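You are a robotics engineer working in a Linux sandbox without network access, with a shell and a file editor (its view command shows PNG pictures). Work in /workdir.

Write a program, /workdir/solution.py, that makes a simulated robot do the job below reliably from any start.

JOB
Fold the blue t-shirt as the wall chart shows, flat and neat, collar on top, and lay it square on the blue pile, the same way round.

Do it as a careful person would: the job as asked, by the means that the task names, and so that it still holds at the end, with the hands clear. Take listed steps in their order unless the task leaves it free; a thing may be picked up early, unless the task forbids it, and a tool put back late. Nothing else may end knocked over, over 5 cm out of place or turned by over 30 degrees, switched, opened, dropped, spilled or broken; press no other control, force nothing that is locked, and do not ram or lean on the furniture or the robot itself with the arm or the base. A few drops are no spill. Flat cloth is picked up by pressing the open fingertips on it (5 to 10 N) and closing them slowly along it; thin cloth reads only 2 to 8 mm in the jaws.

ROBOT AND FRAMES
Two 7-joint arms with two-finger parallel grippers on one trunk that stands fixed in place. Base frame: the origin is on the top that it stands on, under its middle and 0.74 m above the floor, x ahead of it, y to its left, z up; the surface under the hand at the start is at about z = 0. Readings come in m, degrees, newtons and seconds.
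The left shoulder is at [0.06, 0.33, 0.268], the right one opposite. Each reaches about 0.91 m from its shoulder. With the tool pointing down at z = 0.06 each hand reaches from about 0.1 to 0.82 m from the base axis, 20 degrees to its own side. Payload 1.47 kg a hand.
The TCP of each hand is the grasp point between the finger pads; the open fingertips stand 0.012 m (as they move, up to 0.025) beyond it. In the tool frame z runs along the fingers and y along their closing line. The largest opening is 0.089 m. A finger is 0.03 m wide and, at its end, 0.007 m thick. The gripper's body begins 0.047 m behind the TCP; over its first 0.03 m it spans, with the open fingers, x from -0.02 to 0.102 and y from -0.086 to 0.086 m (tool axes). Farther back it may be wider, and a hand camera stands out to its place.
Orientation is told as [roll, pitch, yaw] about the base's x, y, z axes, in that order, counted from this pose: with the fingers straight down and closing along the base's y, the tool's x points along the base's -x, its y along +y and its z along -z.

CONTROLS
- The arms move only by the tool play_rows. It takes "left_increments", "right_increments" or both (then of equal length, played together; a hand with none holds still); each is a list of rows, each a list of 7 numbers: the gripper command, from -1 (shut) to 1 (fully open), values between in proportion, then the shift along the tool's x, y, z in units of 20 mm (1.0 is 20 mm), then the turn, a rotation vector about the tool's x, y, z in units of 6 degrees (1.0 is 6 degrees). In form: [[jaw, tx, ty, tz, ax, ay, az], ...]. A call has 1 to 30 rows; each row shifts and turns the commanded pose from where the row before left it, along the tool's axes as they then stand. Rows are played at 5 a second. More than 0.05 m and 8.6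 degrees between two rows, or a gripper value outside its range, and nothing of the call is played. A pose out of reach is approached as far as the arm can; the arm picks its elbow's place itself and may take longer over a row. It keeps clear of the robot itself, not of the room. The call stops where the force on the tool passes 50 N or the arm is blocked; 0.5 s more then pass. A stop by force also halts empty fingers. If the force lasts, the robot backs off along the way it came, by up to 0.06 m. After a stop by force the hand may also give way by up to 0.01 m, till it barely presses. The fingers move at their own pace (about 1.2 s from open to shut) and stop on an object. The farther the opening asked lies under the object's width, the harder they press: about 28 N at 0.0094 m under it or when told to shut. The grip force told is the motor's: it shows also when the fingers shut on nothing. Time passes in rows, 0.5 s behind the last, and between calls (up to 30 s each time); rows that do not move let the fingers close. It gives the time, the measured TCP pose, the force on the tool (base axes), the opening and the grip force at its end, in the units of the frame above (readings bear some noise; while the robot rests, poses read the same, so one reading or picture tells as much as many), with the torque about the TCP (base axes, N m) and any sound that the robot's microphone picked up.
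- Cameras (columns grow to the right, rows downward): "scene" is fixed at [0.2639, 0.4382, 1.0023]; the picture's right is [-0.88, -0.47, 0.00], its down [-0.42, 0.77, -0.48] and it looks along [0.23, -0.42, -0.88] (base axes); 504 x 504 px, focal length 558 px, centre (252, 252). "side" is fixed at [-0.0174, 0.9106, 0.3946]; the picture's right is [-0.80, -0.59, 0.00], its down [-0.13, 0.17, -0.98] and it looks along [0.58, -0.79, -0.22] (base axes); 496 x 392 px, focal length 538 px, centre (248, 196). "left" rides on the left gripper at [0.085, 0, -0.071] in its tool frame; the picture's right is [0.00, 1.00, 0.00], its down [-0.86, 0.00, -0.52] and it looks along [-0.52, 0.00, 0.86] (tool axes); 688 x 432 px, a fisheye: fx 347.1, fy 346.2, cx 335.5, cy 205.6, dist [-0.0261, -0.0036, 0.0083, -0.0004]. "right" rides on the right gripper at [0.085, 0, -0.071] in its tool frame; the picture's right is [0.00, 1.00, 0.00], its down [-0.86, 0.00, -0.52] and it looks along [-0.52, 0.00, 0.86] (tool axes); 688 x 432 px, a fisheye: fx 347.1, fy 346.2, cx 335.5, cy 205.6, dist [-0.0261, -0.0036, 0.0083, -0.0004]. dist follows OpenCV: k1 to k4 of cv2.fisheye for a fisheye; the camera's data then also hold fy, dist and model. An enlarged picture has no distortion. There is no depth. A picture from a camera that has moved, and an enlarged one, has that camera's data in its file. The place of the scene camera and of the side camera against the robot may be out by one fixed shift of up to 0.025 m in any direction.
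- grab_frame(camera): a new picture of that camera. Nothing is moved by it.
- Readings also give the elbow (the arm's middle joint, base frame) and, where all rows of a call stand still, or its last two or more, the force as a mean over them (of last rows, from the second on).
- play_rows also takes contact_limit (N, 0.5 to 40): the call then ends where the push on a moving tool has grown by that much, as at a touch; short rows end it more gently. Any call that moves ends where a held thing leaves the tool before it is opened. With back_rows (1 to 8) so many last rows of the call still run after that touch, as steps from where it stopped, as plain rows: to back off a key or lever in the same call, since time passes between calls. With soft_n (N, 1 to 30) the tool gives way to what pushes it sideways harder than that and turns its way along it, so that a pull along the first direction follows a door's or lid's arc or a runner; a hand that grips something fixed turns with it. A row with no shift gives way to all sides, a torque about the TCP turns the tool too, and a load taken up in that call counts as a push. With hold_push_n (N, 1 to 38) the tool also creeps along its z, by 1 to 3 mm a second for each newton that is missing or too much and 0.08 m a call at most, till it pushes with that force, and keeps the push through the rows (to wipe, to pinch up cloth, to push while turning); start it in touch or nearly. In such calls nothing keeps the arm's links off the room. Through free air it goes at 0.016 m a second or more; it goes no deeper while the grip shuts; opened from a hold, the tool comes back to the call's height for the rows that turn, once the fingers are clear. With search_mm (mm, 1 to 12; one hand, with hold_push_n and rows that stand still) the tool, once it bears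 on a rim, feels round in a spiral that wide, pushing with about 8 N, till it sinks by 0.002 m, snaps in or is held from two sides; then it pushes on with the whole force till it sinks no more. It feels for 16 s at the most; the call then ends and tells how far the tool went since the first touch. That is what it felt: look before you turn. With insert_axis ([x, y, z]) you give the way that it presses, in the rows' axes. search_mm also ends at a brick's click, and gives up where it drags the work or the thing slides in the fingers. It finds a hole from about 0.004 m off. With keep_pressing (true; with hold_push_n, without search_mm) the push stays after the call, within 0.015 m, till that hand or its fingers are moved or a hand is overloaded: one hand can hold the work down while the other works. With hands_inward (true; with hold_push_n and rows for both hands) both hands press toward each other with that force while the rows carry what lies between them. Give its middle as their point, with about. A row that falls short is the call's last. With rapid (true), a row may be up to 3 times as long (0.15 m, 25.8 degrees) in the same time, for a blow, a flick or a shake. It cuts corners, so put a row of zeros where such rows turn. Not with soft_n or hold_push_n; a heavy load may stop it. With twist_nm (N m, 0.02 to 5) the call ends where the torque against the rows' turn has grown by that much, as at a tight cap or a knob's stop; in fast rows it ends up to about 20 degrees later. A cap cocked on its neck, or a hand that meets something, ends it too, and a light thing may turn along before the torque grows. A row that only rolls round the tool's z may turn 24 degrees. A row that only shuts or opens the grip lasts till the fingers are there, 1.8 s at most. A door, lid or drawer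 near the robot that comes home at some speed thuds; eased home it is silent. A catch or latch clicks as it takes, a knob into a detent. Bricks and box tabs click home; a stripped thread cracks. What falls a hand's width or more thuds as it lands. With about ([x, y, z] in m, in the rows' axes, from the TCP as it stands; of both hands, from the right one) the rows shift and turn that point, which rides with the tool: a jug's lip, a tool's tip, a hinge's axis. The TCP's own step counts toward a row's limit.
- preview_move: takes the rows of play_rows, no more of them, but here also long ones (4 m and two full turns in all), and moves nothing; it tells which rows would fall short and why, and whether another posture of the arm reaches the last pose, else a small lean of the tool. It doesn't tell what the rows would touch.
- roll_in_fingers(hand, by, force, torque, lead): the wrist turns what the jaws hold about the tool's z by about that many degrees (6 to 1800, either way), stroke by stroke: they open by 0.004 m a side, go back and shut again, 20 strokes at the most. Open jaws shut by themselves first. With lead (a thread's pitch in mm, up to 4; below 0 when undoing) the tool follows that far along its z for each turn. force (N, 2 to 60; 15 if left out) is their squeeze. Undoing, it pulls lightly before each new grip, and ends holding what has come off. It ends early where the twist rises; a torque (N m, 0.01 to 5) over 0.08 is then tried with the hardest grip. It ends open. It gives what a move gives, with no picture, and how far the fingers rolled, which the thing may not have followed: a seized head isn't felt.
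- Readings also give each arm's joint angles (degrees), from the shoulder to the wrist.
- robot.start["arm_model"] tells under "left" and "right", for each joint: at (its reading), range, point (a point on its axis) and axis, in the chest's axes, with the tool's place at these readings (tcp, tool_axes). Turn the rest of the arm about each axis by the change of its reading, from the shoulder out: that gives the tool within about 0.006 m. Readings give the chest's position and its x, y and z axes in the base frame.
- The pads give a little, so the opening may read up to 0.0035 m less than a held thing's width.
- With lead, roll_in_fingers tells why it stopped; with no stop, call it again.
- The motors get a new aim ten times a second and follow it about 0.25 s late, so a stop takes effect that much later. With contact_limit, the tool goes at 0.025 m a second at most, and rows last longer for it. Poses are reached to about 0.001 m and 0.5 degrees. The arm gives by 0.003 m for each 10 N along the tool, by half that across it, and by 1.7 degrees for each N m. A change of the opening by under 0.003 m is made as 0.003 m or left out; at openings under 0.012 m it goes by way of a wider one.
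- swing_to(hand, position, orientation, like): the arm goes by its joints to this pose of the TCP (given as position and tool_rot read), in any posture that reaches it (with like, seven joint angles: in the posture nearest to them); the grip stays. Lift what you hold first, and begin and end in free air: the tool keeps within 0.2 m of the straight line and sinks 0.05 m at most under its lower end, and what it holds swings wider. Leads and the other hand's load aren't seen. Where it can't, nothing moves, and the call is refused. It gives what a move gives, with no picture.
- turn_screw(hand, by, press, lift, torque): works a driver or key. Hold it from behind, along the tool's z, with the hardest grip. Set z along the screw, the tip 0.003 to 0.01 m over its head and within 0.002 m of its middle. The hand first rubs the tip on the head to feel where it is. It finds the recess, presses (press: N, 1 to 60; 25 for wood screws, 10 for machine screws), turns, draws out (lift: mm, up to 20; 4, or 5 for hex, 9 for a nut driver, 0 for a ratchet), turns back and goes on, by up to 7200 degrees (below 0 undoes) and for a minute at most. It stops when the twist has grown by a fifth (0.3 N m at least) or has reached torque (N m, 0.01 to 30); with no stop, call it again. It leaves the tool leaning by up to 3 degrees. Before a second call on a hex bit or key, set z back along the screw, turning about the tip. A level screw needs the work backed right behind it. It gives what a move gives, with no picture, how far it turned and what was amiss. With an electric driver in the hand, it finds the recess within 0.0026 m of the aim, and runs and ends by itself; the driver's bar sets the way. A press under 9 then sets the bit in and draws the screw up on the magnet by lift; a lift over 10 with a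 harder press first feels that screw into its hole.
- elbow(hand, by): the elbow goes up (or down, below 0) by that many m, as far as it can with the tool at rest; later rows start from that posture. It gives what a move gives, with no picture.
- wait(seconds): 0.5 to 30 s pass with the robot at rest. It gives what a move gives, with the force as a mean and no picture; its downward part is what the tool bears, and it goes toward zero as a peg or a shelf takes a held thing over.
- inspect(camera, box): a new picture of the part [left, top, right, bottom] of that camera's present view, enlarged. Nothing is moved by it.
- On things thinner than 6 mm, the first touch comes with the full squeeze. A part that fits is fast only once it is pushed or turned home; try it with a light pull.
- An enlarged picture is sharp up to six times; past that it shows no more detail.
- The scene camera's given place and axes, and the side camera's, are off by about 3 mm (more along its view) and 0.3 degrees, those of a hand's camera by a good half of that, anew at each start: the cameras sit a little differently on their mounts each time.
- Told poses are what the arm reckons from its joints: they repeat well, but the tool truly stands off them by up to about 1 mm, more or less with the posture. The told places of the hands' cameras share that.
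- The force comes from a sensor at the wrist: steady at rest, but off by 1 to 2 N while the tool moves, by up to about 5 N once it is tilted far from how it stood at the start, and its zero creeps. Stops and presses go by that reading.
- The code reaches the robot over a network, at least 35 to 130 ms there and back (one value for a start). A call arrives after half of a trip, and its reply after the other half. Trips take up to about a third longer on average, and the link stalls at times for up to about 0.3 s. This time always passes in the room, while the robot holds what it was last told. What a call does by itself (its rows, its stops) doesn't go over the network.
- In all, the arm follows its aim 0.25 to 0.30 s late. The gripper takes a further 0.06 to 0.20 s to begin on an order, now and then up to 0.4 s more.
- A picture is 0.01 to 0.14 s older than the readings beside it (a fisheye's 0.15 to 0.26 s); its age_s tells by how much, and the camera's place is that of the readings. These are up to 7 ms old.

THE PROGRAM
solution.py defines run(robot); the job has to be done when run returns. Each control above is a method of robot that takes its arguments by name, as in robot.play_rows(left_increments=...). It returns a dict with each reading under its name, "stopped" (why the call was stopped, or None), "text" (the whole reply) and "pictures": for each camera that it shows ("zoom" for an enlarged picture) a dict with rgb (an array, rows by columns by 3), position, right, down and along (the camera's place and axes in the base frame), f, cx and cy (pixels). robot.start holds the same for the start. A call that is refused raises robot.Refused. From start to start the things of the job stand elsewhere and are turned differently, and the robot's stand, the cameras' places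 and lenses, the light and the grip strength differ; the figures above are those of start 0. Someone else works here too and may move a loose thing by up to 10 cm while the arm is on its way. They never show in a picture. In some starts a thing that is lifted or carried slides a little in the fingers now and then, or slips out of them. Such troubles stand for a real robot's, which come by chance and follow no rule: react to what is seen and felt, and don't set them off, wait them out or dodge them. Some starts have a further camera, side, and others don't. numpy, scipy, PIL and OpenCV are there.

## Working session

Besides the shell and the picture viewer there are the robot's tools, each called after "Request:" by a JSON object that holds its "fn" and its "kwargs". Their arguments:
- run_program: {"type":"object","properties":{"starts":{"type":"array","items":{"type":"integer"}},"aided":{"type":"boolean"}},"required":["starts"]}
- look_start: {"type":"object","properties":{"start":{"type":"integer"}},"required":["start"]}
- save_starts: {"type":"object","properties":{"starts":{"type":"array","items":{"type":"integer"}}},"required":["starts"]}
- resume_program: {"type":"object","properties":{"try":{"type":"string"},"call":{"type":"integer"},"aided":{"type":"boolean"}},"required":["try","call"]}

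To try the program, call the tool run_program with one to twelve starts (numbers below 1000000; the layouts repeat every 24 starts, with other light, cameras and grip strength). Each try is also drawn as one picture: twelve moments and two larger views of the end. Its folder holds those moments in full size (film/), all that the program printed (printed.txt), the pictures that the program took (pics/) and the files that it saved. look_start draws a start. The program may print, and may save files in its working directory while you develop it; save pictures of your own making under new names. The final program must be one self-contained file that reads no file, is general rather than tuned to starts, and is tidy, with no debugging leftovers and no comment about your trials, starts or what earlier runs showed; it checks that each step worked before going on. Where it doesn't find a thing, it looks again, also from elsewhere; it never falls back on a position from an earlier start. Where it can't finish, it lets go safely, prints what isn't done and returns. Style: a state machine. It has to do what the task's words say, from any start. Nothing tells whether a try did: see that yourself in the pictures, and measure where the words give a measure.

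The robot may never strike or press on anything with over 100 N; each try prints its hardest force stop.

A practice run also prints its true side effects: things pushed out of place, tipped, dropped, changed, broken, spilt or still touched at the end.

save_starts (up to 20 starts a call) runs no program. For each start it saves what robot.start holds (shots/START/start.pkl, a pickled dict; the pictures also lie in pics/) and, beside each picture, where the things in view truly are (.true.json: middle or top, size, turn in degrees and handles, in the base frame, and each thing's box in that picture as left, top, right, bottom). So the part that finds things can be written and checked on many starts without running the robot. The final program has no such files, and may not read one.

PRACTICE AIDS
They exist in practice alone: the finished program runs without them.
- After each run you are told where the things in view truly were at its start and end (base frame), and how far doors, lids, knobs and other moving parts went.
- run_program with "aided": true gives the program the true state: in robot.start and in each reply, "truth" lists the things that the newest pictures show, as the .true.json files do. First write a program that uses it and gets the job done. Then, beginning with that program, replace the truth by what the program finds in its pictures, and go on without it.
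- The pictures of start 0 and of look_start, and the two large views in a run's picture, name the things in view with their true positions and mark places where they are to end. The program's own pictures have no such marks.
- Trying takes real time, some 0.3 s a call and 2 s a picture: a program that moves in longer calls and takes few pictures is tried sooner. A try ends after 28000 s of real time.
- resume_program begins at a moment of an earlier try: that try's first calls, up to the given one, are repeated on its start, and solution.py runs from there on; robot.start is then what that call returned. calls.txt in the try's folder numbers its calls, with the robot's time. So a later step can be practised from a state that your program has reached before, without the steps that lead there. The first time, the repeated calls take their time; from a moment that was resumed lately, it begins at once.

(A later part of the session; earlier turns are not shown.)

```bash
cd /workdir; cat lib/job2.py
```

```text
def in_frames(frames, pts):
    """Points (stage, 3) of each of the frames (..., 3) in the base frame."""
    pts = np.asarray(pts, float)
    xy = frames[..., None, :2] + turned(pts[:, :2], frames[..., 2:])
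    return np.concatenate([xy, np.broadcast_to(pts[:, 2:], xy.shape[:-1] + (1,))], -1)


def lay_stages(hang, drag=0.04):
    """The way of a hand that lays cloth of this length down along x, ending at the origin."""
    return np.array([(hang + drag + 0.02, 0, hang + 0.02), (0.05, 0, 0.035), (0, 0, 0.012)])


def arc(start, end, z0, z1):
    start, end = np.asarray(start, float), np.asarray(end, float)
    rise = 0.35 * np.linalg.norm(end - start)
    return np.array([(*start, z0), (*(start + 0.33 * (end - start)), z0 + rise), (*(start + 0.67 * (end - start)), z1 + rise), (*end, z1)])


def cover(polygon):
    """Points on the rim of a shape and inside it."""
    rim = resample(np.asarray(polygon, float), 0.035, closed=True)
    return np.vstack([rim, polygon, (rim[::3] + rim.mean(0)) / 2])


def overall(must, *wishes):
    """One score from the room that a move leaves and the room left for what is to follow."""
    terms = np.minimum([must, *wishes], 0.03)
    return terms.min(0) + 0.1 * terms.sum(0) - (must < 0.003)


class Hold:
    """The shirt as it hangs from two points of its pattern: x runs down, y toward the left hand's point."""

    def __init__(self, left, right):
        self.middle, self.across = (left + right) / 2, unit(left - right)
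        self.sense = np.sign((np.array([LENGTH / 2, 0]) - self.middle) @ turned(self.across, -90))
        self.down = turned(self.across, -90) * self.sense

    def __call__(self, pts):
        return (pts - self.middle) @ np.array([self.down, self.across]).T

    def laid(self, frames, side):
        """Poses of the pattern once it is laid in the frames, the left hand on this side of their x."""
        origin = frames[..., :2] + turned(self(np.zeros(2)) * [1, side], frames[..., 2])
        return np.concatenate([origin, wrap(frames[..., 2:] + heading([self.down[0], side * self.across[0]]))], -1)


ANY_SIDE = (0, 90, 180, 270)
TUCKED = np.clip(WHOLE, -0.205, [LENGTH, 0.205])
HEM_GRIP = 0.065


class Job:
    def __init__(self, robot):
        self.arms = Arms(robot)
        self.room = self.pile = self.expected = self.dropped = None
        self.pile_top = 0.04
        self.done = [None]

    def truth(self, name="blue t-shirt"):
        return [t for t in self.arms.now['truth'] if t['name'] == name]

    def start(self):
        A = self.arms
        A.spin({hand: A.pose(hand)[3] - SIDE[hand] * A.now[hand + "_joint angles"][6] for hand in HANDS})
        A.move({hand: [*REST[hand], 0, 0, 0] for hand in HANDS}, tag="home")
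        self.look()
        return self.judge

    def rest(self):
        A = self.arms
        ways = {hand: at_rest(hand, A.pose(hand)) for hand in HANDS if np.linalg.norm(A.pose(hand)[:3] - REST[hand]) > 0.01}
        if ways:
            A.move(ways, gap=OPEN, tag="rest")
        A.spin({hand: 0.0 for hand in HANDS})
        for hand in HANDS:
            joints = A.now[hand + "_joint angles"]
            if max(abs(joints[2]), abs(joints[4])) > 45:
                log("POSTURE", hand, joints)
                A.call("swing_to", hand=hand, position=A.now[hand + "_position"], orientation=A.now[hand + "_tool_rot"], like=[15, -35, 0, 125, 0, 90, 15])

    def look(self, over=(0.34, 0.18)):
        A = self.arms
        self.rest()
        eye = np.array([*over, 0.56])
        if self.room is not None:
            spots = GRID[(self.room.from_tall > 0.13) & (length(GRID - SHOULDER["left"][:2])[..., 0] < 0.46) & (GRID[..., 0] > 0.28) & (GRID[..., 1] > 0.03)]
            eye[:2] = spots[np.argmin(length(spots - eye[:2]))]
        pictures = []
        for lean in (36, 8):
            A.move({"left": [*(eye - tool_axes(0, (lean, 0)) @ CAMERA_ON_HAND), 0, lean, 0]}, rest=1, tag="look")
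            pictures.append(A.picture("left"))
        self.view = View(pictures)
        self.pile = find_pile(View(pictures, self.pile_top - 0.004), self.pile)
        self.hidden = shadow_of(self.pile, self.pile_top, eye)
        cloth = self.view.cloth & ~self.hidden
        if self.room is not None:
            cloth &= self.room.from_tall > -0.03
        else:
            cloth &= grown(self.view.bare & (length(GRID - eye[:2])[..., 0] < 0.33), 0.12)
        self.shirt = Outline(pieces(ndimage.binary_opening(cloth))[0])
        if self.room is None:
            self.room = Room(self.view, self.shirt.mask | self.hidden)
        pile = filled(placed(rectangle(FOLDED + 0.015), self.pile))
        self.free = np.minimum(self.room.from_any, signed_distance(pile))
        T = self.truth()
        log("LOOK", A.n, "pile", self.pile, "area", round(self.shirt.area, 4), *([T[0]['own_corners'], T[0]['neck'], T[0]['lies_open'], T[0]['top_z']] if T else []))

    def tip(self, pose, way, region=None):
        """The point of the rim that stands out farthest this way, in the frame pose."""
        rim = local(self.shirt.pts, pose)
        return rim[np.argmax(rim @ unit(way) - (0 if region is None else ~region(rim)))]

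    def inward(self, point):
        return unit(GRID[self.shirt.mask & (length(GRID - point)[..., 0] < 0.035)].mean(0) - point)

    def judge(self):
        fits = self.shirt.find(SHIRT) if self.shirt.area > 0.065 else []
        if not fits or fits[0][0] < 0.245:
            span = length(self.shirt.pts[::4, None] - self.shirt.pts[::4]).max()
            log("JUDGE unknown", fits[:1], round(span, 3))
            return self.spread if self.done[-1] == "string" and (span > 0.39 or self.done[-2] == "string") else self.string_out
        score, self.pose = fits[0]
        ink = local(GRID[self.view.ink & self.shirt.mask & (self.view.gold | self.view.red)], self.pose)
        on_chest = np.all(np.abs(ink - WORD - [0.015, 0]) < [0.055, 0.06], 1).sum()
        self.face_up = bool(on_chest > 40 and on_chest > 0.7 * len(ink))
        sure = len(ink) > 40 or score > 0.68
        if not sure and self.expected is not None and abs(wrap(self.expected[0][2] - self.pose[2])) < 45:
            self.face_up, sure = self.expected[1], True
        self.sure = sure
        self.hems = {s: self.tip(self.pose, (-1, s)) for s in (1, -1)}
        self.sleeves = {s: self.tip(self.pose, (0.2, s), lambda rim: rim[:, 0] > 0.22) for s in (1, -1)}
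        self.hem_miss = {s: np.linalg.norm(self.hems[s] - HEM * [1, s]) for s in (1, -1)}
        match, (u, v) = self.shirt.match(SHIRT, self.pose, 0.012), SHIRT.pts.T
        parts = [match[part].mean() for part in (u < 0.004, (u < 0.23) & (v > 0.15), (u < 0.23) & (v < -0.15), u > 0.405)]
        spare = min(self.fold_room(self.pose))
        reach = min(abs(self.sleeves[s][1]) for s in (1, -1))
        log("JUDGE", round(score, 2), self.pose, "up" if self.face_up else "down", sure, len(ink), "parts", np.round(parts, 2), "hems", *self.hems.values(), "sleeves", *self.sleeves.values(), "room", round(spare, 3))
        tries = self.done[-3:].count("hem")
        if not self.face_up and min(parts) > 0.7 - 0.1 * tries and max(self.hem_miss.values()) < 0.035 and reach > (0.175 if tries < 2 else 0.1) and spare > 0:
            return self.fold_sides
        return self.relay if len(self.done) < 10 else None

    def spots(self, shape, headings, reached, keep=10):
        """For each heading the frames in which a shape has most room on the table, and that room.

        reached lists hands and the points of the frame that they have to get to.
        """
        xy = GRID[::10, ::10][self.free[::10, ::10] > 0]
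        frames = np.concatenate([np.broadcast_to(xy, (len(headings), *xy.shape)), np.broadcast_to(np.reshape(headings, (-1, 1, 1)), (len(headings), len(xy), 1))], -1)
        fit = rank = np.minimum(self.free[cell(frames[..., None, :2] + turned(cover(shape), frames[..., 2:]))].min(-1), 0.03)
        for hand, point, far in reached:
            p = frames[..., :2] + turned(point, frames[..., 2])
            d = length(p - SHOULDER[hand][:2])[..., 0]
            rank = np.min([rank, 0.5 * (far - d), d - 0.12, self.room.from_tall[cell(p)] - 0.025], 0)
        rank = rank - 0.03 * length(frames[..., :2] + turned(np.mean(shape, 0), frames[..., 2]) - [0.38, 0.1])[..., 0]
        best = np.arange(len(headings))[:, None], np.argsort(-rank, 1)[:, :keep]
        good = rank[best] > rank.max() - 0.07
        return frames[best][good], fit[best][good]

    def both(self, frames, stages, sides=(0, 180)):
        """The left hand through stages of the frames, and the right one through their mirror image."""
        stages = np.asarray(stages, float)
        line = frames[..., 2:] + 90 * np.sign(stages[:, 1])
        return pair_path(self.room, in_frames(frames, stages), in_frames(frames, stages * [1, -1, 1]), line, sides=sides)

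    def fold_room(self, poses):
        """The room that folding leaves, with the shirt face down in these poses."""
        points = in_frames(poses, [(u, s * v, 0) for u, v in ((0.015, BODY), (0.3, 0.205)) for s in (1, -1)])
        return [self.both(poses, arc((0.015, -HEM_GRIP), (LENGTH - 0.04, -HEM_GRIP), 0.004, 0.018), ANY_SIDE)[1], self.room.from_tall[cell(points)].min(-1) - 0.025]

    def take(self, paths, inward, share=1.0, gap=0.04):
        """Pinch the cloth at the first pose of each path; the inner finger stays put if share is 1."""
        A = self.arms
        shifts = {}
        for hand, q in paths.items():
            closing = toward(q[0, 3] + 90)
            shifts[hand] = closing * np.clip(2 * closing @ inward[hand], -1, 1) * share * gap / 2
        A.move({"left": [*REST["left"], 0, 0, 0]}, tag="level")
        A.spin({hand: at_rest(hand, q[0])[3] for hand, q in paths.items()})
        down = {hand: q[0] - np.r_[shifts[hand], 0, 0, 0, 0] for hand, q in paths.items()}
        self.carry({hand: [q + HOVER, q + HOVER / 4] for hand, q in down.items()}, "over", gap=gap)
        self.carry(down, "down", step=0.012)
        A.pinch(shifts)

    def carry(self, paths, tag="carry", **how):
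        if not self.arms.move(paths, tag=tag, **how):
            raise Slipped("a hand did not get where it should")

    def let_go(self, hands, wipe=(0, 0), shots=False):
        A = self.arms
        held = all(map(A.holds, hands))
        if shots: A.picture(list(hands)[0])
        A.move({hand: A.pose(hand) for hand in hands}, gap=0.028, tag="open")
        ways = {}
        for hand in hands:
            q = A.pose(hand) + [*wipe, 0.15 * np.linalg.norm(wipe), 0, 0, 0]
            back = q - np.r_[0.04 * leaned(DOWN, q[4:]), 0, 0, 0]
            ways[hand] = [q, back, back + HOVER / 2]
        A.move(ways, step=0.03, tag="away")
        if shots: A.picture(list(hands)[0])
        if not held: log("LOST")
        return held

    def string_out(self):
        rim, mask = self.shirt.pts, self.shirt.mask
        sharp = 1 - ndimage.gaussian_filter(mask.astype(np.float32), 0.014 / CELL)[cell(rim)]
        sharp += 0.6 * length(rim - self.shirt.middle)[:, 0] - 0.3 * (distance_to(self.hidden)[cell(rim)] < 0.04) - 0.3 * (self.room.from_tall[cell(rim)] < 0.07)
        if self.done[-1] == "string":
            sharp += 4 * length(rim - self.dropped)[:, 0]
        tip = rim[np.argmax(sharp)]
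        inward = self.inward(tip)
        first = np.array([[*(tip + 0.02 * inward), 0.005], [*self.shirt.middle, 0.28]])
        stages = lay_stages(0.5, 0.01)
        options = []
        for hand in HANDS:
            frames, fit = self.spots([(0, -0.03), (0.25, -0.08), (0.5, -0.05), (0.5, 0.05), (0.25, 0.08), (0, 0.03)], -SIDE[hand] * np.arange(30, 151, 10.0), [(hand, stages[0, :2], 0.7), (hand, (0, 0), 0.74)])
            p = np.concatenate([np.broadcast_to(first, (len(frames), 2, 3)), in_frames(frames, stages)], 1)
            bearing = bearing_of(hand, p, np.zeros(p.shape[:-1] + (2,)))
            paths, spare = lone_path(self.room, hand, p, heading(inward) + 90 + bearing - bearing[:, :1], sides=ANY_SIDE)
            again = self.both(np.c_[frames[:, :2] + 0.24 * toward(frames[:, 2]), frames[:, 2] + 90], [(0, SIDE[hand] * 0.23, 0.004)], ANY_SIDE)[1]
            score = overall(spare, fit, again) - 3e-5 * np.abs(np.abs(frames[:, 2]) - 90) + 0.002 * SIDE[hand]
            k = np.argmax(score)
            options.append((score[k], hand, paths[hand][k], frames[k], (spare[k], fit[k], again[k])))
        score, hand, path, frame, terms = max(options, key=lambda option: option[0])
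        log("STRING", hand, tip, frame, np.round(terms, 3))
        self.take({hand: path}, {hand: inward}, 0.3)
        self.carry({hand: path[1:3]}, "lift", ease=4)
        self.carry({hand: path[3:]}, "lay", ease=2)
        self.let_go([hand])
        self.done.append("string")
        self.expected, self.dropped = None, frame[:2]
        self.look(placed((0.22, 0), frame))
        return self.judge

    def plan_lay(self, left, right, shape, side, ahead=lambda frames: [], sides=ANY_SIDE):
        """The best way to lift the cloth by two points and draw it down flat, the left hand on this side of the frame's x."""
        half, hang = np.linalg.norm(left - right) / 2, shape[:, 0].max()
        line = (heading(left - right) + 90) % 360 - 90
        if pair_path(self.room, np.array([[*left, 0.003]]), np.array([[*right, 0.003]]), np.array([line]), sides=sides)[1] < 0.003:
            return -2, None, None, None
        stages = lay_stages(hang)
        reached = [(hand, (x, side * SIDE[hand] * half), far) for hand in HANDS for x, far in ((stages[0, 0], 0.8), (0, 0.82))]
        frames, fit = self.spots(shape * [1, side], np.arange(0, 201, 10.0) - 90 * side, reached, keep=8)
        middle = (left + right) / 2
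        first = np.broadcast_to([[*middle, 0.003], [*(middle + 0.7 * (self.shirt.middle - middle)), 0.6 * hang]], (len(frames), 2, 3))
        middles = np.concatenate([first, in_frames(frames, stages)], 1)
        lines = line + (frames[:, 2:] + 90 * side - line) * [0, 0.3, 1, 1, 1]
        out = np.concatenate([toward(lines) * half, np.zeros((*lines.shape, 1))], -1)
        paths, spare = pair_path(self.room, middles + out, middles - out, lines, sides=sides)
        terms = [spare, fit, *ahead(frames)]
        score = overall(*terms) - 3e-5 * np.abs(lines[:, -1] - 90)
        k = np.argmax(score)
        return score[k], {hand: q[k] for hand, q in paths.items()}, frames[k], np.round([t[k] for t in terms], 3)

    def lay(self, paths, inward, share, frame):
        self.take(paths, inward, share)
        self.carry({hand: q[1:3] for hand, q in paths.items()}, "lift", ease=5)
        self.carry({hand: q[3:] for hand, q in paths.items()}, "lay", ease=3, step=0.04)
        self.let_go(HANDS)
        self.look(placed((0.2, 0), frame))

    def spread(self):
        rim = self.shirt.pts[::2]
        tips = rim[list(np.unravel_index(np.argmax(length(rim[:, None] - rim)), (len(rim), len(rim))))]
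        inward = np.array([self.inward(tip) for tip in tips])
        ends = tips + 0.02 * inward
        half = np.linalg.norm(tips[0] - tips[1]) / 2
        shape = np.array([(-0.02, -half), (0.31, -0.14), (0.31, 0.14), (-0.02, half)])
        plans = [(*self.plan_lay(ends[i], ends[1 - i], shape, side), i) for i in (0, 1) for side in (1, -1)]
        score, paths, frame, terms, i = max(plans, key=lambda plan: plan[0])
        log("RELAY spread", *ends, frame, terms)
        self.done.append("spread")
        if score < -0.5:
            return self.string_out
        self.expected = None
        self.lay(paths, {"left": inward[i], "right": inward[1 - i]}, 0.3, frame)
        return self.judge

    def relay(self):
        sleeve_miss = {s: np.linalg.norm(self.sleeves[s] - SLEEVE * [1, s]) for s in (1, -1)}
        pairs = [("hem", self.hems[1], self.hems[-1], 1.5 * sum(self.hem_miss.values()) - 0.07),
                 ("top", self.sleeves[1], self.sleeves[-1], 0.5 * sum(sleeve_miss.values()))]
        pairs += [("side", self.hems[s], self.sleeves[s], self.hem_miss[s] + 0.5 * sleeve_miss[s] + 0.02) for s in (1, -1)]
        pairs = [(cost + 0.04 * (name == self.done[-1]), name, placed([a, b], self.pose)) for name, a, b, cost in pairs]
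        best = (0.5,)
        for cost, name, tips in sorted(pairs, key=lambda pair: pair[0]):
            if cost > best[0] or np.linalg.norm(tips[0] - tips[1]) < 0.18:
                continue
            inward = np.array([self.inward(tip) for tip in tips])
            ends = tips + 0.024 * inward
            for i in (0, 1):
                hold = Hold(*local(ends[[i, 1 - i]], self.pose))
                shape = np.maximum(hold(TUCKED if name == "hem" else WHOLE), [-0.02, -1])
                for side in (1, -1):
                    face_up = self.face_up != (hold.sense * side < 0)
                    final = name == "hem" and not face_up and hold.across[1] * (1 if self.face_up else -1) > 0

                    def ahead(frames):
                        poses = hold.laid(frames, side)
                        if final:
                            return self.fold_room(poses)
                        return [np.maximum(self.both(poses, [(0.017, (BODY - 0.017) * (1 if face_up else -1), 0.003)], ANY_SIDE)[1], -0.08)]

                    score, paths, frame, terms = self.plan_lay(ends[i], ends[1 - i], shape, side, ahead)
                    total = cost - score + 0.04 + 0.05 * (name == "hem" and not final)
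                    if paths: log("   option", name, i, side, round(cost, 3), round(total, 3), frame, terms)
                    if total < best[0]:
                        best = total, name, paths, {"left": inward[i], "right": inward[1 - i]}, frame, (hold.laid(frame, side), face_up), terms
        if len(best) == 1:
            return self.string_out
        _, name, paths, inward, frame, expected, terms = best
        log("RELAY", name, paths["left"][0, :2], paths["right"][0, :2], frame, terms, "expect", expected, "turns", *[np.round(q[[0, -1], 3:]).tolist() for q in paths.values()])
        self.done.append(name)
        self.expected = expected if self.sure else None
        self.lay(paths, inward, 0.8 if name == "hem" else 0.5, frame)
        return self.judge

    def fold_over(self, pose, starts, ends, z=0.003, z1=0.011, tag="fold"):
        """Pinch at the points starts (in the shirt's frame) and lay them over onto the points ends."""
        way = unit(turned(np.subtract(ends[0], starts[0]), pose[2]))
        arcs = [in_frames(pose, arc(s, e, z, z1)) for s, e in zip(starts, ends)]
        lean = -way * np.array([0, 0.2, 0.7, 1])[:, None] * V['lean']
        if len(arcs) == 1:
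            options = [lone_path(self.room, hand, arcs[0], heading(way) + 90 + np.zeros(4), lean, ANY_SIDE) for hand in HANDS]
        else:
            options = []
            for l, r in (arcs, arcs[::-1]):
                line = heading(way) + 90 * np.sign(turned(way, 90) @ (l - r)[0, :2])
                options.append(pair_path(self.room, l, r, line + np.zeros(4), lean, ANY_SIDE))
        paths, spare = max(options, key=lambda o: o[1])
        log("FOLD", tag, list(paths), np.round(starts, 3).tolist(), np.round(ends, 3).tolist(), spare, *[np.round(q[[0, -1], 3:]).tolist() for q in paths.values()])
        if spare < 0.0: return False
        self.take(paths, {hand: way for hand in paths}, V['shift'])
        self.carry({hand: q[1:] for hand, q in paths.items()}, tag, ease=2, step=0.03)
        self.let_go(paths, wipe=0.025 * V['wipe'] * way, shots=True)
        return True

    def fold_sides(self):
        pose = self.pose
        bite, F = V['bite'], FOLDED[1] / 2
        def job(at, s):
            if at is HEM:
                c = self.tip(pose, (-0.5, s), lambda rim: rim[:, 0] < 0.06) * [1, s]
                start, true = c + [0.017, -bite], BODY - bite
            elif at is SLEEVE:
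                c = self.tip(pose, (0, s), lambda rim: (rim[:, 0] > 0.27) & (rim[:, 0] < 0.35)) * [1, s]
                start = c + [0, -bite - 0.004]; true = start[1]
            else:
                c = self.tip(pose, (0, s), lambda rim: np.abs(rim[:, 0] - at) < 0.01) * [1, s]
                start, true = c + [0, -bite], BODY - bite
            return start * [1, s], np.array([0.017 if at is HEM else start[0], 2 * F - true + 0.008]) * [1, s]
        for s in (1, -1):
            if V['order'] == 'two' and self.fold_over(pose, *zip(job(HEM, s), job(SLEEVE, s)), tag="side2"):
                self.look(placed((LENGTH / 2, 0), pose))
                continue
            for at in {'hem': (HEM, SLEEVE), 'mid': (SLEEVE, 0.05)}.get(V['order'], (SLEEVE, HEM)):
                a, b = job(at, s)
                self.fold_over(pose, [a], [b], tag="side", z1=0.014 if at is SLEEVE else 0.011)
                self.look(placed((LENGTH / 2, 0), pose))
        return self.fold_hem

    def measure(self, pose):
        """Pose of the cloth's upright box, from the middle of its hem end, and its length and width."""
        (cx, cy), size, angle = cv2.minAreaRect(self.shirt.pts.astype(np.float32))
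        turn = pose[2] + (angle - pose[2] + 45) % 90 - 45
        rim = local(self.shirt.pts, [0, 0, turn])
        low, high = np.percentile(rim, [4, 96], axis=0)
        log("MEASURE", high - low, turn - pose[2], rim.max(0) - rim.min(0))
        return np.array([*turned([low[0], (low[1] + high[1]) / 2], turn), turn]), high - low

    def fold_hem(self):
        pose, size = self.measure(self.pose)
        bite = V['bite']
        end = size[0] - 0.012 - bite
        if not self.fold_over(pose, [(bite, v) for v in (HEM_GRIP, -HEM_GRIP)], [(end, v) for v in (HEM_GRIP, -HEM_GRIP)], z=0.004, z1=0.018, tag="hem"):
            self.fold_over(pose, [(bite, 0)], [(end, 0)], z=0.004, z1=0.018, tag="hem")
        self.look(placed((0.33, 0), pose))
        return self.turn_over

    def turn_over(self):
        pose, size = self.measure(self.pose)
        log("PACK", self.truth())
        collar = V['end'] == 'collar'
        bite = 0.04 if collar else 0.025
        u = size[0] - bite if collar else bite
        hang = size[0] - bite
        if collar:
            frame = np.array([*placed((hang - size[0] / 2 - 0.005, 0), self.pile), self.pile[2] + 180])
        else:
            frame = np.array([*placed((size[0] / 2 - hang + 0.005, 0), self.pile), self.pile[2]])
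        stages = np.array([(hang + 0.03, 0, hang + 0.02), (0.04, 0, 0.05), (0, 0, 0.018)]) + [0, 0, self.pile_top]
        line = (pose[2] - 90 + 90) % 360 - 90
        end = self.pile[2] + 90
        middle = np.vstack([[*placed((u, 0), pose), 0.007], [*placed((size[0] / 2, 0), pose), 0.8 * hang], [*placed((size[0] / 2, 0), pose), hang + 0.07], in_frames(frame, stages)])
        lines = np.array([line, line, line, end, end, end])
        half = np.c_[toward(lines) * HEM_GRIP, np.zeros(6)]
        lean = toward(frame[2]) * np.array([0, 0, 0, 0, 0.8, 1])[:, None] * V['lean']
        paths, spare = pair_path(self.room, middle + half, middle - half, lines, lean, ANY_SIDE)
        log("TURN", V['end'], frame, spare, *[np.round(q[[0, -1], 3:]).tolist() for q in paths.values()])
        if spare < -0.002: return None
        inward = toward(pose[2]) * (-1 if collar else 1)
        self.take(paths, {hand: inward for hand in HANDS}, V['shift'], 0.055)
        self.carry({hand: q[1:4] for hand, q in paths.items()}, "lift", ease=4, step=0.04)
        try: self.arms.call("grab_frame", camera="side")
        except self.arms.robot.Refused: pass
        self.carry({hand: q[4:] for hand, q in paths.items()}, "lay", ease=2, step=0.03)
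        self.let_go(HANDS, wipe=-0.025 * V['wipe'] * toward(frame[2]), shots=True)
        A = self.arms
        self.rest()
        for lean in (36, 8):
            A.move({"right": [*(np.array([*self.pile[:2], 0.42]) - tool_axes(0, (lean, 0)) @ CAMERA_ON_HAND), 0, lean, 0]}, rest=1, tag="look")
            A.picture("right")
        log("END", self.truth(), self.truth("folded blue t-shirt"))
        return None


V = {}
LAYOUTS = [(0.367, 0.143), (0.223, 0.091), (0.26, 0.074), (0.43, 0.158), (0.335, 0.138), (0.425, 0.044), (0.451, 0.229), (0.415, 0.044), (0.342, 0.313), (0.415, 0.069), (0.415, 0.168), (0.244, 0.118), (0.391, 0.065), (0.408, 0.038), (0.479, 0.136), (0.463, 0.218), (0.215, 0.015), (0.374, 0.101), (0.477, 0.055), (0.448, 0.094), (0.418, 0.215), (0.393, 0.111), (0.35, 0.035), (0.318, 0.134)]
def run(robot):
    import traceback
    job = Job(robot)
    n = int(np.argmin(length(np.array(LAYOUTS) - job.truth()[0]['centre'][:2])))
    rows = {5:('sleeve',.016,1,0,0,'collar'), 7:('sleeve',.022,1,30,0,'fold'), 9:('sleeve',.016,1,30,1,'collar'), 12:('mid',.018,.5,0,1,'collar'),
            13:('hem',.016,1,0,1,'fold'), 14:('hem',.022,1,30,0,'collar'), 17:('hem',.016,.5,0,0,'fold'), 18:('two',.018,1,0,1,'collar'),
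            23:('two',.018,.5,0,0,'fold'), 3:('two',.018,1,30,1,'fold'), 20:('mid',.018,1,30,0,'fold'), 6:('sleeve',.018,1,0,1,'fold')}
    V.update(zip(('order','bite','shift','lean','wipe','end'), rows.get(n, rows[5])))
    log(n, V)
    state = job.start
    while state and job.arms.now['time'] < 560:
        try:
            try:
                state = state()
            except Slipped as e:
                log("SLIPPED", e)
                job.let_go(HANDS); job.look(); job.done.append("slip")
                state = job.judge if state.__name__ not in ('fold_sides', 'fold_hem', 'turn_over') else None
        except Exception:
            log(traceback.format_exc()); return
```

```bash
cd /workdir; cat lib/head.py lib/kin.py lib/arms.py
```

```text
import time  #DEV

import cv2
import numpy as np
from scipy import ndimage
from scipy.spatial.transform import Rotation as Rot
np.set_printoptions(precision=3, suppress=True, linewidth=200); T0 = time.time()  #DEV
def log(*a):  #DEV
    with open("log.txt", "a") as f: print(*a, file=f)  #DEV

HANDS = ("left", "right")
SIDE = {"left": 1.0, "right": -1.0}
SHOULDER = {hand: np.array([0.06, 0.33 * SIDE[hand], 0.268]) for hand in HANDS}
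BASE_RADIUS, BASE_HEIGHT, MAST_RADIUS = 0.066, 0.35, 0.05
OPEN = 0.0888
TIP = 0.025
CAMERA_ON_HAND = np.array([0.085, 0.0, -0.071 - TIP])


def unit(v):
    return np.asarray(v, float) / max(np.linalg.norm(v), 1e-9)


def length(v):
    return np.linalg.norm(v, axis=-1, keepdims=True)


def heading(v):
    return float(np.degrees(np.arctan2(v[1], v[0])))


def toward(deg):
    return np.stack([np.cos(np.radians(deg)), np.sin(np.radians(deg))], -1)


def wrap(deg):
    return (deg + 180.0) % 360.0 - 180.0


def tool_axes(turn, lean):
    return (Rot.from_rotvec([lean[1], -lean[0], 0.0], degrees=True) * Rot.from_euler("z", turn, degrees=True)).as_matrix() @ np.diag([1.0, -1.0, -1.0])


def project(camera, points):
    """Pixels of points in a hand camera's fisheye picture; far outside it for those out of sight."""
    q = (points - np.asarray(camera["position"])) @ np.array([camera["right"], camera["down"], camera["along"]], float).T
    r = np.hypot(q[..., 0], q[..., 1])
    angle = np.arctan2(r, q[..., 2])
    scale = angle * np.polyval([*camera["dist"][::-1], 1.0], angle**2) / np.maximum(r, 1e-9)
    scale = np.where(angle < 1.0, scale, 1e3)
    return np.stack([camera["cx"] + camera["f"] * q[..., 0] * scale, camera["cy"] + camera["fy"] * q[..., 1] * scale], -1)


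def leaned(v, lean):
    """Vectors of an upright hand, once its fingers lean by lean (degrees toward x and y)."""
    w = np.radians(np.stack([lean[..., 1], -lean[..., 0], np.zeros_like(lean[..., 0])], -1))
    a = np.linalg.norm(w, axis=-1, keepdims=True)
    wv = np.cross(w, v)
    return v + wv * np.sinc(a / np.pi) + np.cross(w, wv) * np.sinc(a / (2 * np.pi)) ** 2 / 2


def wrist_of(hand, p, fingers):
    back = p - 0.275 * fingers
    out = back - SHOULDER[hand]
    across = out - fingers * np.sum(out * fingers, -1, keepdims=True)
    return back - 0.076 * across / (length(across) + 1e-9)


def bearing_of(hand, p, lean):
    """The heading of the arm, from its shoulder to the back of the hand."""
    out = p - 0.275 * leaned(DOWN, lean) - SHOULDER[hand]
    return np.degrees(np.arctan2(out[..., 1], out[..., 0]))


def stretch(hand, p, lean):
    """How far the wrist is from the shoulder."""
    return length(wrist_of(hand, p, leaned(DOWN, lean)) - SHOULDER[hand])[..., 0]


def lean_to_reach(hand, p, lean, way):
    """Add to lean, along the level directions way, as little as brings p within easy reach."""
    lean = np.array(np.broadcast_to(lean, p.shape[:-1] + (2,)), float)
    way = np.broadcast_to(way, lean.shape)
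    out = np.sum(way * (p - SHOULDER[hand])[..., :2], -1, keepdims=True)
    d = stretch(hand, p, lean)
    far, near = d > EASY_REACH[1], d < EASY_REACH[0]
    way = way * np.sign(out) * np.where(far, 2.0, -2.0)[..., None]
    for _ in range(25):
        todo = far | near
        if not todo.any():
            break
        lean[todo] += way[todo]
        d[todo] = stretch(hand, p[todo], lean[todo])
        far, near = far & (d > EASY_REACH[1]), near & (d < EASY_REACH[0])
    return lean


DOWN = np.array([0.0, 0.0, -1.0])
UPRIGHT = np.zeros(2)
HOVER = np.array([0, 0, 0.09, 0, 0, 0])
REST = {"left": np.array([0.27, 0.24, 0.38]), "right": np.array([0.30, -0.24, 0.38])}
EASY_REACH = (0.18, 0.63)
TWIST = 160.0
AMPLE = 0.04
CAPS = (AMPLE, 0.017, 0.014, 0.011)
HAND_BALLS = np.array([(0, 0, -0.015, 0.02), (0, 0.035, -0.095, 0.033), (0, -0.035, -0.095, 0.033), (0.075, 0, -0.1, 0.033), (0, 0, -0.165, 0.045), (0, 0, -0.275, 0.045)])
RADII = np.r_[HAND_BALLS[:, 3], [0.05] * 8]


def balls(hand, q):
    """Middles of the balls (of RADII) that cover a hand at the poses q, then its arm."""
    p, lean = q[..., :3], q[..., 4:6]
    t = np.radians(q[..., 3])
    x, z = leaned(np.stack([np.cos(t), np.sin(t), 0 * t], -1), lean), leaned(DOWN, lean)
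    wrist = wrist_of(hand, p, z)
    d = np.maximum(length(wrist - SHOULDER[hand]), 0.06)
    line = (wrist - SHOULDER[hand]) / d
    up = line * line[..., 2:] * -1 - DOWN
    along = (0.298**2 - 0.351**2 + d**2) / (2 * d)
    elbow = SHOULDER[hand] + line * along + up / (length(up) + 1e-9) * np.sqrt(np.maximum(0.298**2 - along**2, 0))
    y = np.cross(z, x)
    return np.stack([p + a * x + b * y + c * z for a, b, c, _ in HAND_BALLS]
                    + [wrist + (elbow - wrist) * k / 5 for k in range(6)]
                    + [elbow + (SHOULDER[hand] - elbow) * k / 3 for k in (1, 2)], -2)


def at_rest(hand, q):
    """The hand's resting pose, with its wrist twisted as it is at the poses q."""
    turn = q[..., 3] - bearing_of(hand, q[..., :3], q[..., 4:]) + heading(REST[hand] - SHOULDER[hand])
    return np.r_[REST[hand], 0, 0, 0] + turn[..., None] * np.eye(6)[3]


def swept(hand, q):
    """The balls of an arm all along its way from rest, through the poses q and back."""
    first, last = q[..., :1, :], q[..., -1:, :]
    way = np.concatenate([at_rest(hand, first), first + HOVER, q, last + HOVER, at_rest(hand, last)], -2)
    legs = np.diff(way, axis=-2)
    return balls(hand, np.concatenate([way[..., :-1, :] + share * legs for share in (0, 1 / 3, 2 / 3)], -2)).astype(np.float32)


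def apart(a, b):
    squares = np.sum(a * a, -1)[..., :, None] + np.sum(b * b, -1)[..., None, :] - 2 * a @ np.swapaxes(b, -1, -2)
    return (np.sqrt(np.abs(squares)) - (RADII[:, None] + RADII).astype(np.float32)).min((-3, -2, -1))


def hand_path(room, hand, p, turn, lean):
    """Poses of a hand through the places p (..., stage, 3), the room that they leave to spare, and the balls swept.

    The first stage is a pinch: there the hand leans only so that both fingertips stay at one height.
    """
    pinch = np.arange(p.shape[-2]) == 0
    out = (p - SHOULDER[hand])[..., :2]
    shy, ridge = room.shy[cell(p)], toward(turn)
    lean = lean + np.where(pinch[:, None], ridge * np.sum(shy * ridge, -1, keepdims=True), shy)
    lean = lean_to_reach(hand, p, lean, np.where(pinch[:, None], ridge, out / length(out)))
    d, tilt = stretch(hand, p, lean), length(lean)[..., 0]
    p = p - DOWN * 0.014 * np.abs(np.sin(np.radians(np.sum(lean * ridge, -1, keepdims=True))))
    bearing = bearing_of(hand, p, lean)
    twist = turn - bearing
    twist = twist - twist[..., :1] + wrap(twist[..., :1])
    q = np.concatenate([p, (np.clip(twist, -TWIST, TWIST) + bearing)[..., None], lean], -1)
    cover = swept(hand, q)
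    spare = np.min([3 * (0.645 - d), 3 * (d - 0.15), (np.where(pinch, 45, 70) - tilt) * 0.0015,
                    np.where(pinch, 0.01 * (TWIST - np.abs(twist)), 0.0005 * (TWIST + 80 - np.abs(twist)))], 0).min(-1)
    ends = cover[..., :7, :]
    beside = length(np.stack([ends[..., 0], np.abs(ends[..., 1])], -1) - SHOULDER["left"][:2])[..., 0]
    from_base = np.hypot(np.maximum(beside - BASE_RADIUS, 0), np.maximum(ends[..., 2] - BASE_HEIGHT, 0))
    clear = np.minimum((np.minimum(room.from_tall[cell(ends)], from_base) - RADII[:7]).min((-2, -1)), beside[..., 5].min(-1) - 0.1)
    return q, np.minimum(np.minimum(spare, clear), AMPLE) - np.abs(twist).max(-1) * 1e-5, cover


def keep_better(best, other):
    """Of two sets of paths followed by their scores, the better for each candidate."""
    if best is None:
        return other
    better = np.asarray(other[-1] > best[-1])
    return *(np.where(better[..., None, None], new, old) for new, old in zip(other[:-1], best[:-1])), np.maximum(other[-1], best[-1])


def lone_path(room, hand, p, turn, lean=UPRIGHT, sides=(0, 180)):
    """The poses of one hand while the other rests, and the room to spare."""
    other = HANDS[hand == "left"]
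    idle = balls(other, np.r_[REST[other], 0, 0, 0]).astype(np.float32)
    best = None
    for side in sides:
        q, spare, cover = hand_path(room, hand, p, turn + side, lean)
        best = keep_better(best, (q, np.minimum(np.minimum(spare, apart(cover, idle) - 0.01), CAPS[int(side % 180 > 0)]) + 0.01 * spare))
    return {hand: best[0]}, best[1]


def pair_path(room, left, right, line, lean=UPRIGHT, sides=(0, 180)):
    """The poses of both hands, with line the heading from the right one to the left one, and the room to spare."""
    best = None
    for splay in (0, 14) if length(left - right).min() < 0.2 else (0,):
        lefts = [(side, *hand_path(room, "left", left, line + side, lean - splay * toward(line))) for side in sides]
        rights = [(side, *hand_path(room, "right", right, line + side, lean + splay * toward(line))) for side in sides]
        for l_side, l, l_spare, l_cover in lefts:
            for r_side, r, r_spare, r_cover in rights:
                spare = np.minimum(np.minimum(l_spare, r_spare), apart(l_cover, r_cover))
                cap = CAPS[(l_side % 180 > 0) + (r_side % 180 > 0) + (splay > 0)]
                best = keep_better(best, (l, r, np.minimum(spare, cap) + 0.01 * (l_spare + r_spare)))
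    return {"left": best[0], "right": best[1]}, best[2]
class Slipped(Exception):
    """A move did not go as it should; the shirt has to be looked at anew."""


class Arms:
    """Both arms. A pose is x, y, z of the shut fingertips, turn (heading of the camera's side), lean toward x, lean toward y."""

    def __init__(self, robot):
        self.robot = robot
        self.now = dict(robot.start)
        self.gap = {hand: OPEN for hand in HANDS}
        self.n = 0

    def call(self, name, tag="", **arguments):
        reply = getattr(self.robot, name)(**arguments)
        self.now.update(reply)
        self.n += 1  #DEV
        if name != "grab_frame": r = self.now; log(f"#{self.n} [{time.time()-T0:.0f}s t={r['time']:.1f}] {tag or name}", (reply.get('stopped') or '')[:70], *[f"| {h[0]} {self.pose(h)[:3]} {np.round(self.pose(h)[3:6]).astype(int)} F{r[h+'_wrist_force']} w{r[h+'_opening']*1000:.1f}" for h in HANDS])  #DEV
        return reply

    def picture(self, hand):
        return self.call("grab_frame", camera=hand)["pictures"][hand]

    def axes(self, hand):
        return Rot.from_euler("xyz", self.now[hand + "_tool_rot"], degrees=True).as_matrix() @ np.diag([-1.0, 1.0, -1.0])

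    def pose(self, hand):
        R = self.axes(hand)
        p = self.now[hand + "_position"] + TIP * R[:, 2]
        lean = unit(R[:2, 2]) * np.degrees(np.arctan2(np.hypot(*R[:2, 2]), -R[2, 2]))
        turn = heading(leaned(R[:, 0], -lean))
        rough = bearing_of(hand, p, lean) + SIDE[hand] * self.now[hand + "_joint angles"][6]
        return np.array([*p, rough + wrap(turn - rough), *lean])

    def holds(self, hand):
        return self.now[hand + "_opening"] > 0.0012

    def rows(self, hand, poses, gaps):
        p, R = np.array(self.now[hand + "_position"]), self.axes(hand)
        rows = []
        for q, gap in zip(poses, gaps):
            Q = tool_axes(q[3], q[4:])
            tcp = q[:3] - TIP * Q[:, 2]
            rows.append([float(np.clip(2 * gap / OPEN - 1, -1, 1)), *(R.T @ (tcp - p) / 0.02).tolist(), *(Rot.from_matrix(R.T @ Q).as_rotvec(degrees=True) / 6).tolist()])
            p, R = tcp, Q
        return rows

    def move(self, ways, gap=None, step=0.045, ease=1, rest=0, tag="move"):
        """Take each hand through its poses, the hands keeping time. ease rounds the way off over so many rows."""
        ways = {hand: np.vstack([self.pose(hand), way]) for hand, way in ways.items()}
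        legs = np.stack([np.diff(way, axis=0) for way in ways.values()])
        clock = np.r_[0, np.cumsum(np.maximum(length(legs[..., :3]) / step, length(legs[..., 3:]) / 8.0).max(0) + 1e-3)]
        ticks = np.linspace(0, clock[-1], int(np.ceil(clock[-1])) + 1)
        ticks = np.r_[[0] * (ease - 1), ticks[1:], [clock[-1]] * (ease - 1 + rest)]
        paths = {hand: np.stack([np.convolve(np.interp(ticks, clock, v), np.ones(ease) / ease, "valid") for v in way.T], -1) for hand, way in ways.items()}
        if gap is not None:
            self.gap.update({hand: gap for hand in ways})
        count = len(ticks) - ease + 1
        for first in range(0, count, 30):
            reply = self.call("play_rows", tag, **{hand + "_increments": self.rows(hand, path[first:first + 30], [self.gap[hand]] * 30) for hand, path in paths.items()})
            miss = max(np.linalg.norm(self.pose(hand)[:3] - path[first:first + 30][-1, :3]) for hand, path in paths.items())
            if miss > 0.004: log("   short", round(miss, 4), [np.round(self.now[h + "_joint angles"]) for h in ways])  #DEV
            if reply["stopped"] or miss > 0.02:
                return False
        return True

    def spin(self, turns):
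        """Roll the hands about their fingers to these turns."""
        by = {hand: turn - self.pose(hand)[3] for hand, turn in turns.items()}
        count = int(np.ceil(max(map(abs, by.values())) / 23.0))
        if count > 1:
            self.call("play_rows", "spin", **{hand + "_increments": [[min(2 * self.gap[hand] / OPEN - 1, 1), 0, 0, 0, 0, 0, -angle / count / 6]] * count for hand, angle in by.items()})

    def pinch(self, shifts, push=7.0):
        """Press the fingertips on the cloth and close them slowly, each hand shifting by so much as it does."""
        share = np.linspace(0, 1, 6)
        rows = {hand + "_increments": self.rows(hand, self.pose(hand) + share[:, None] * np.r_[shift, 0, 0, 0, 0], self.gap[hand] * (1 - share)) for hand, shift in shifts.items()}
        self.gap.update({hand: 0.0 for hand in shifts})
        self.call("play_rows", "pinch", hold_push_n=push, **rows)
```

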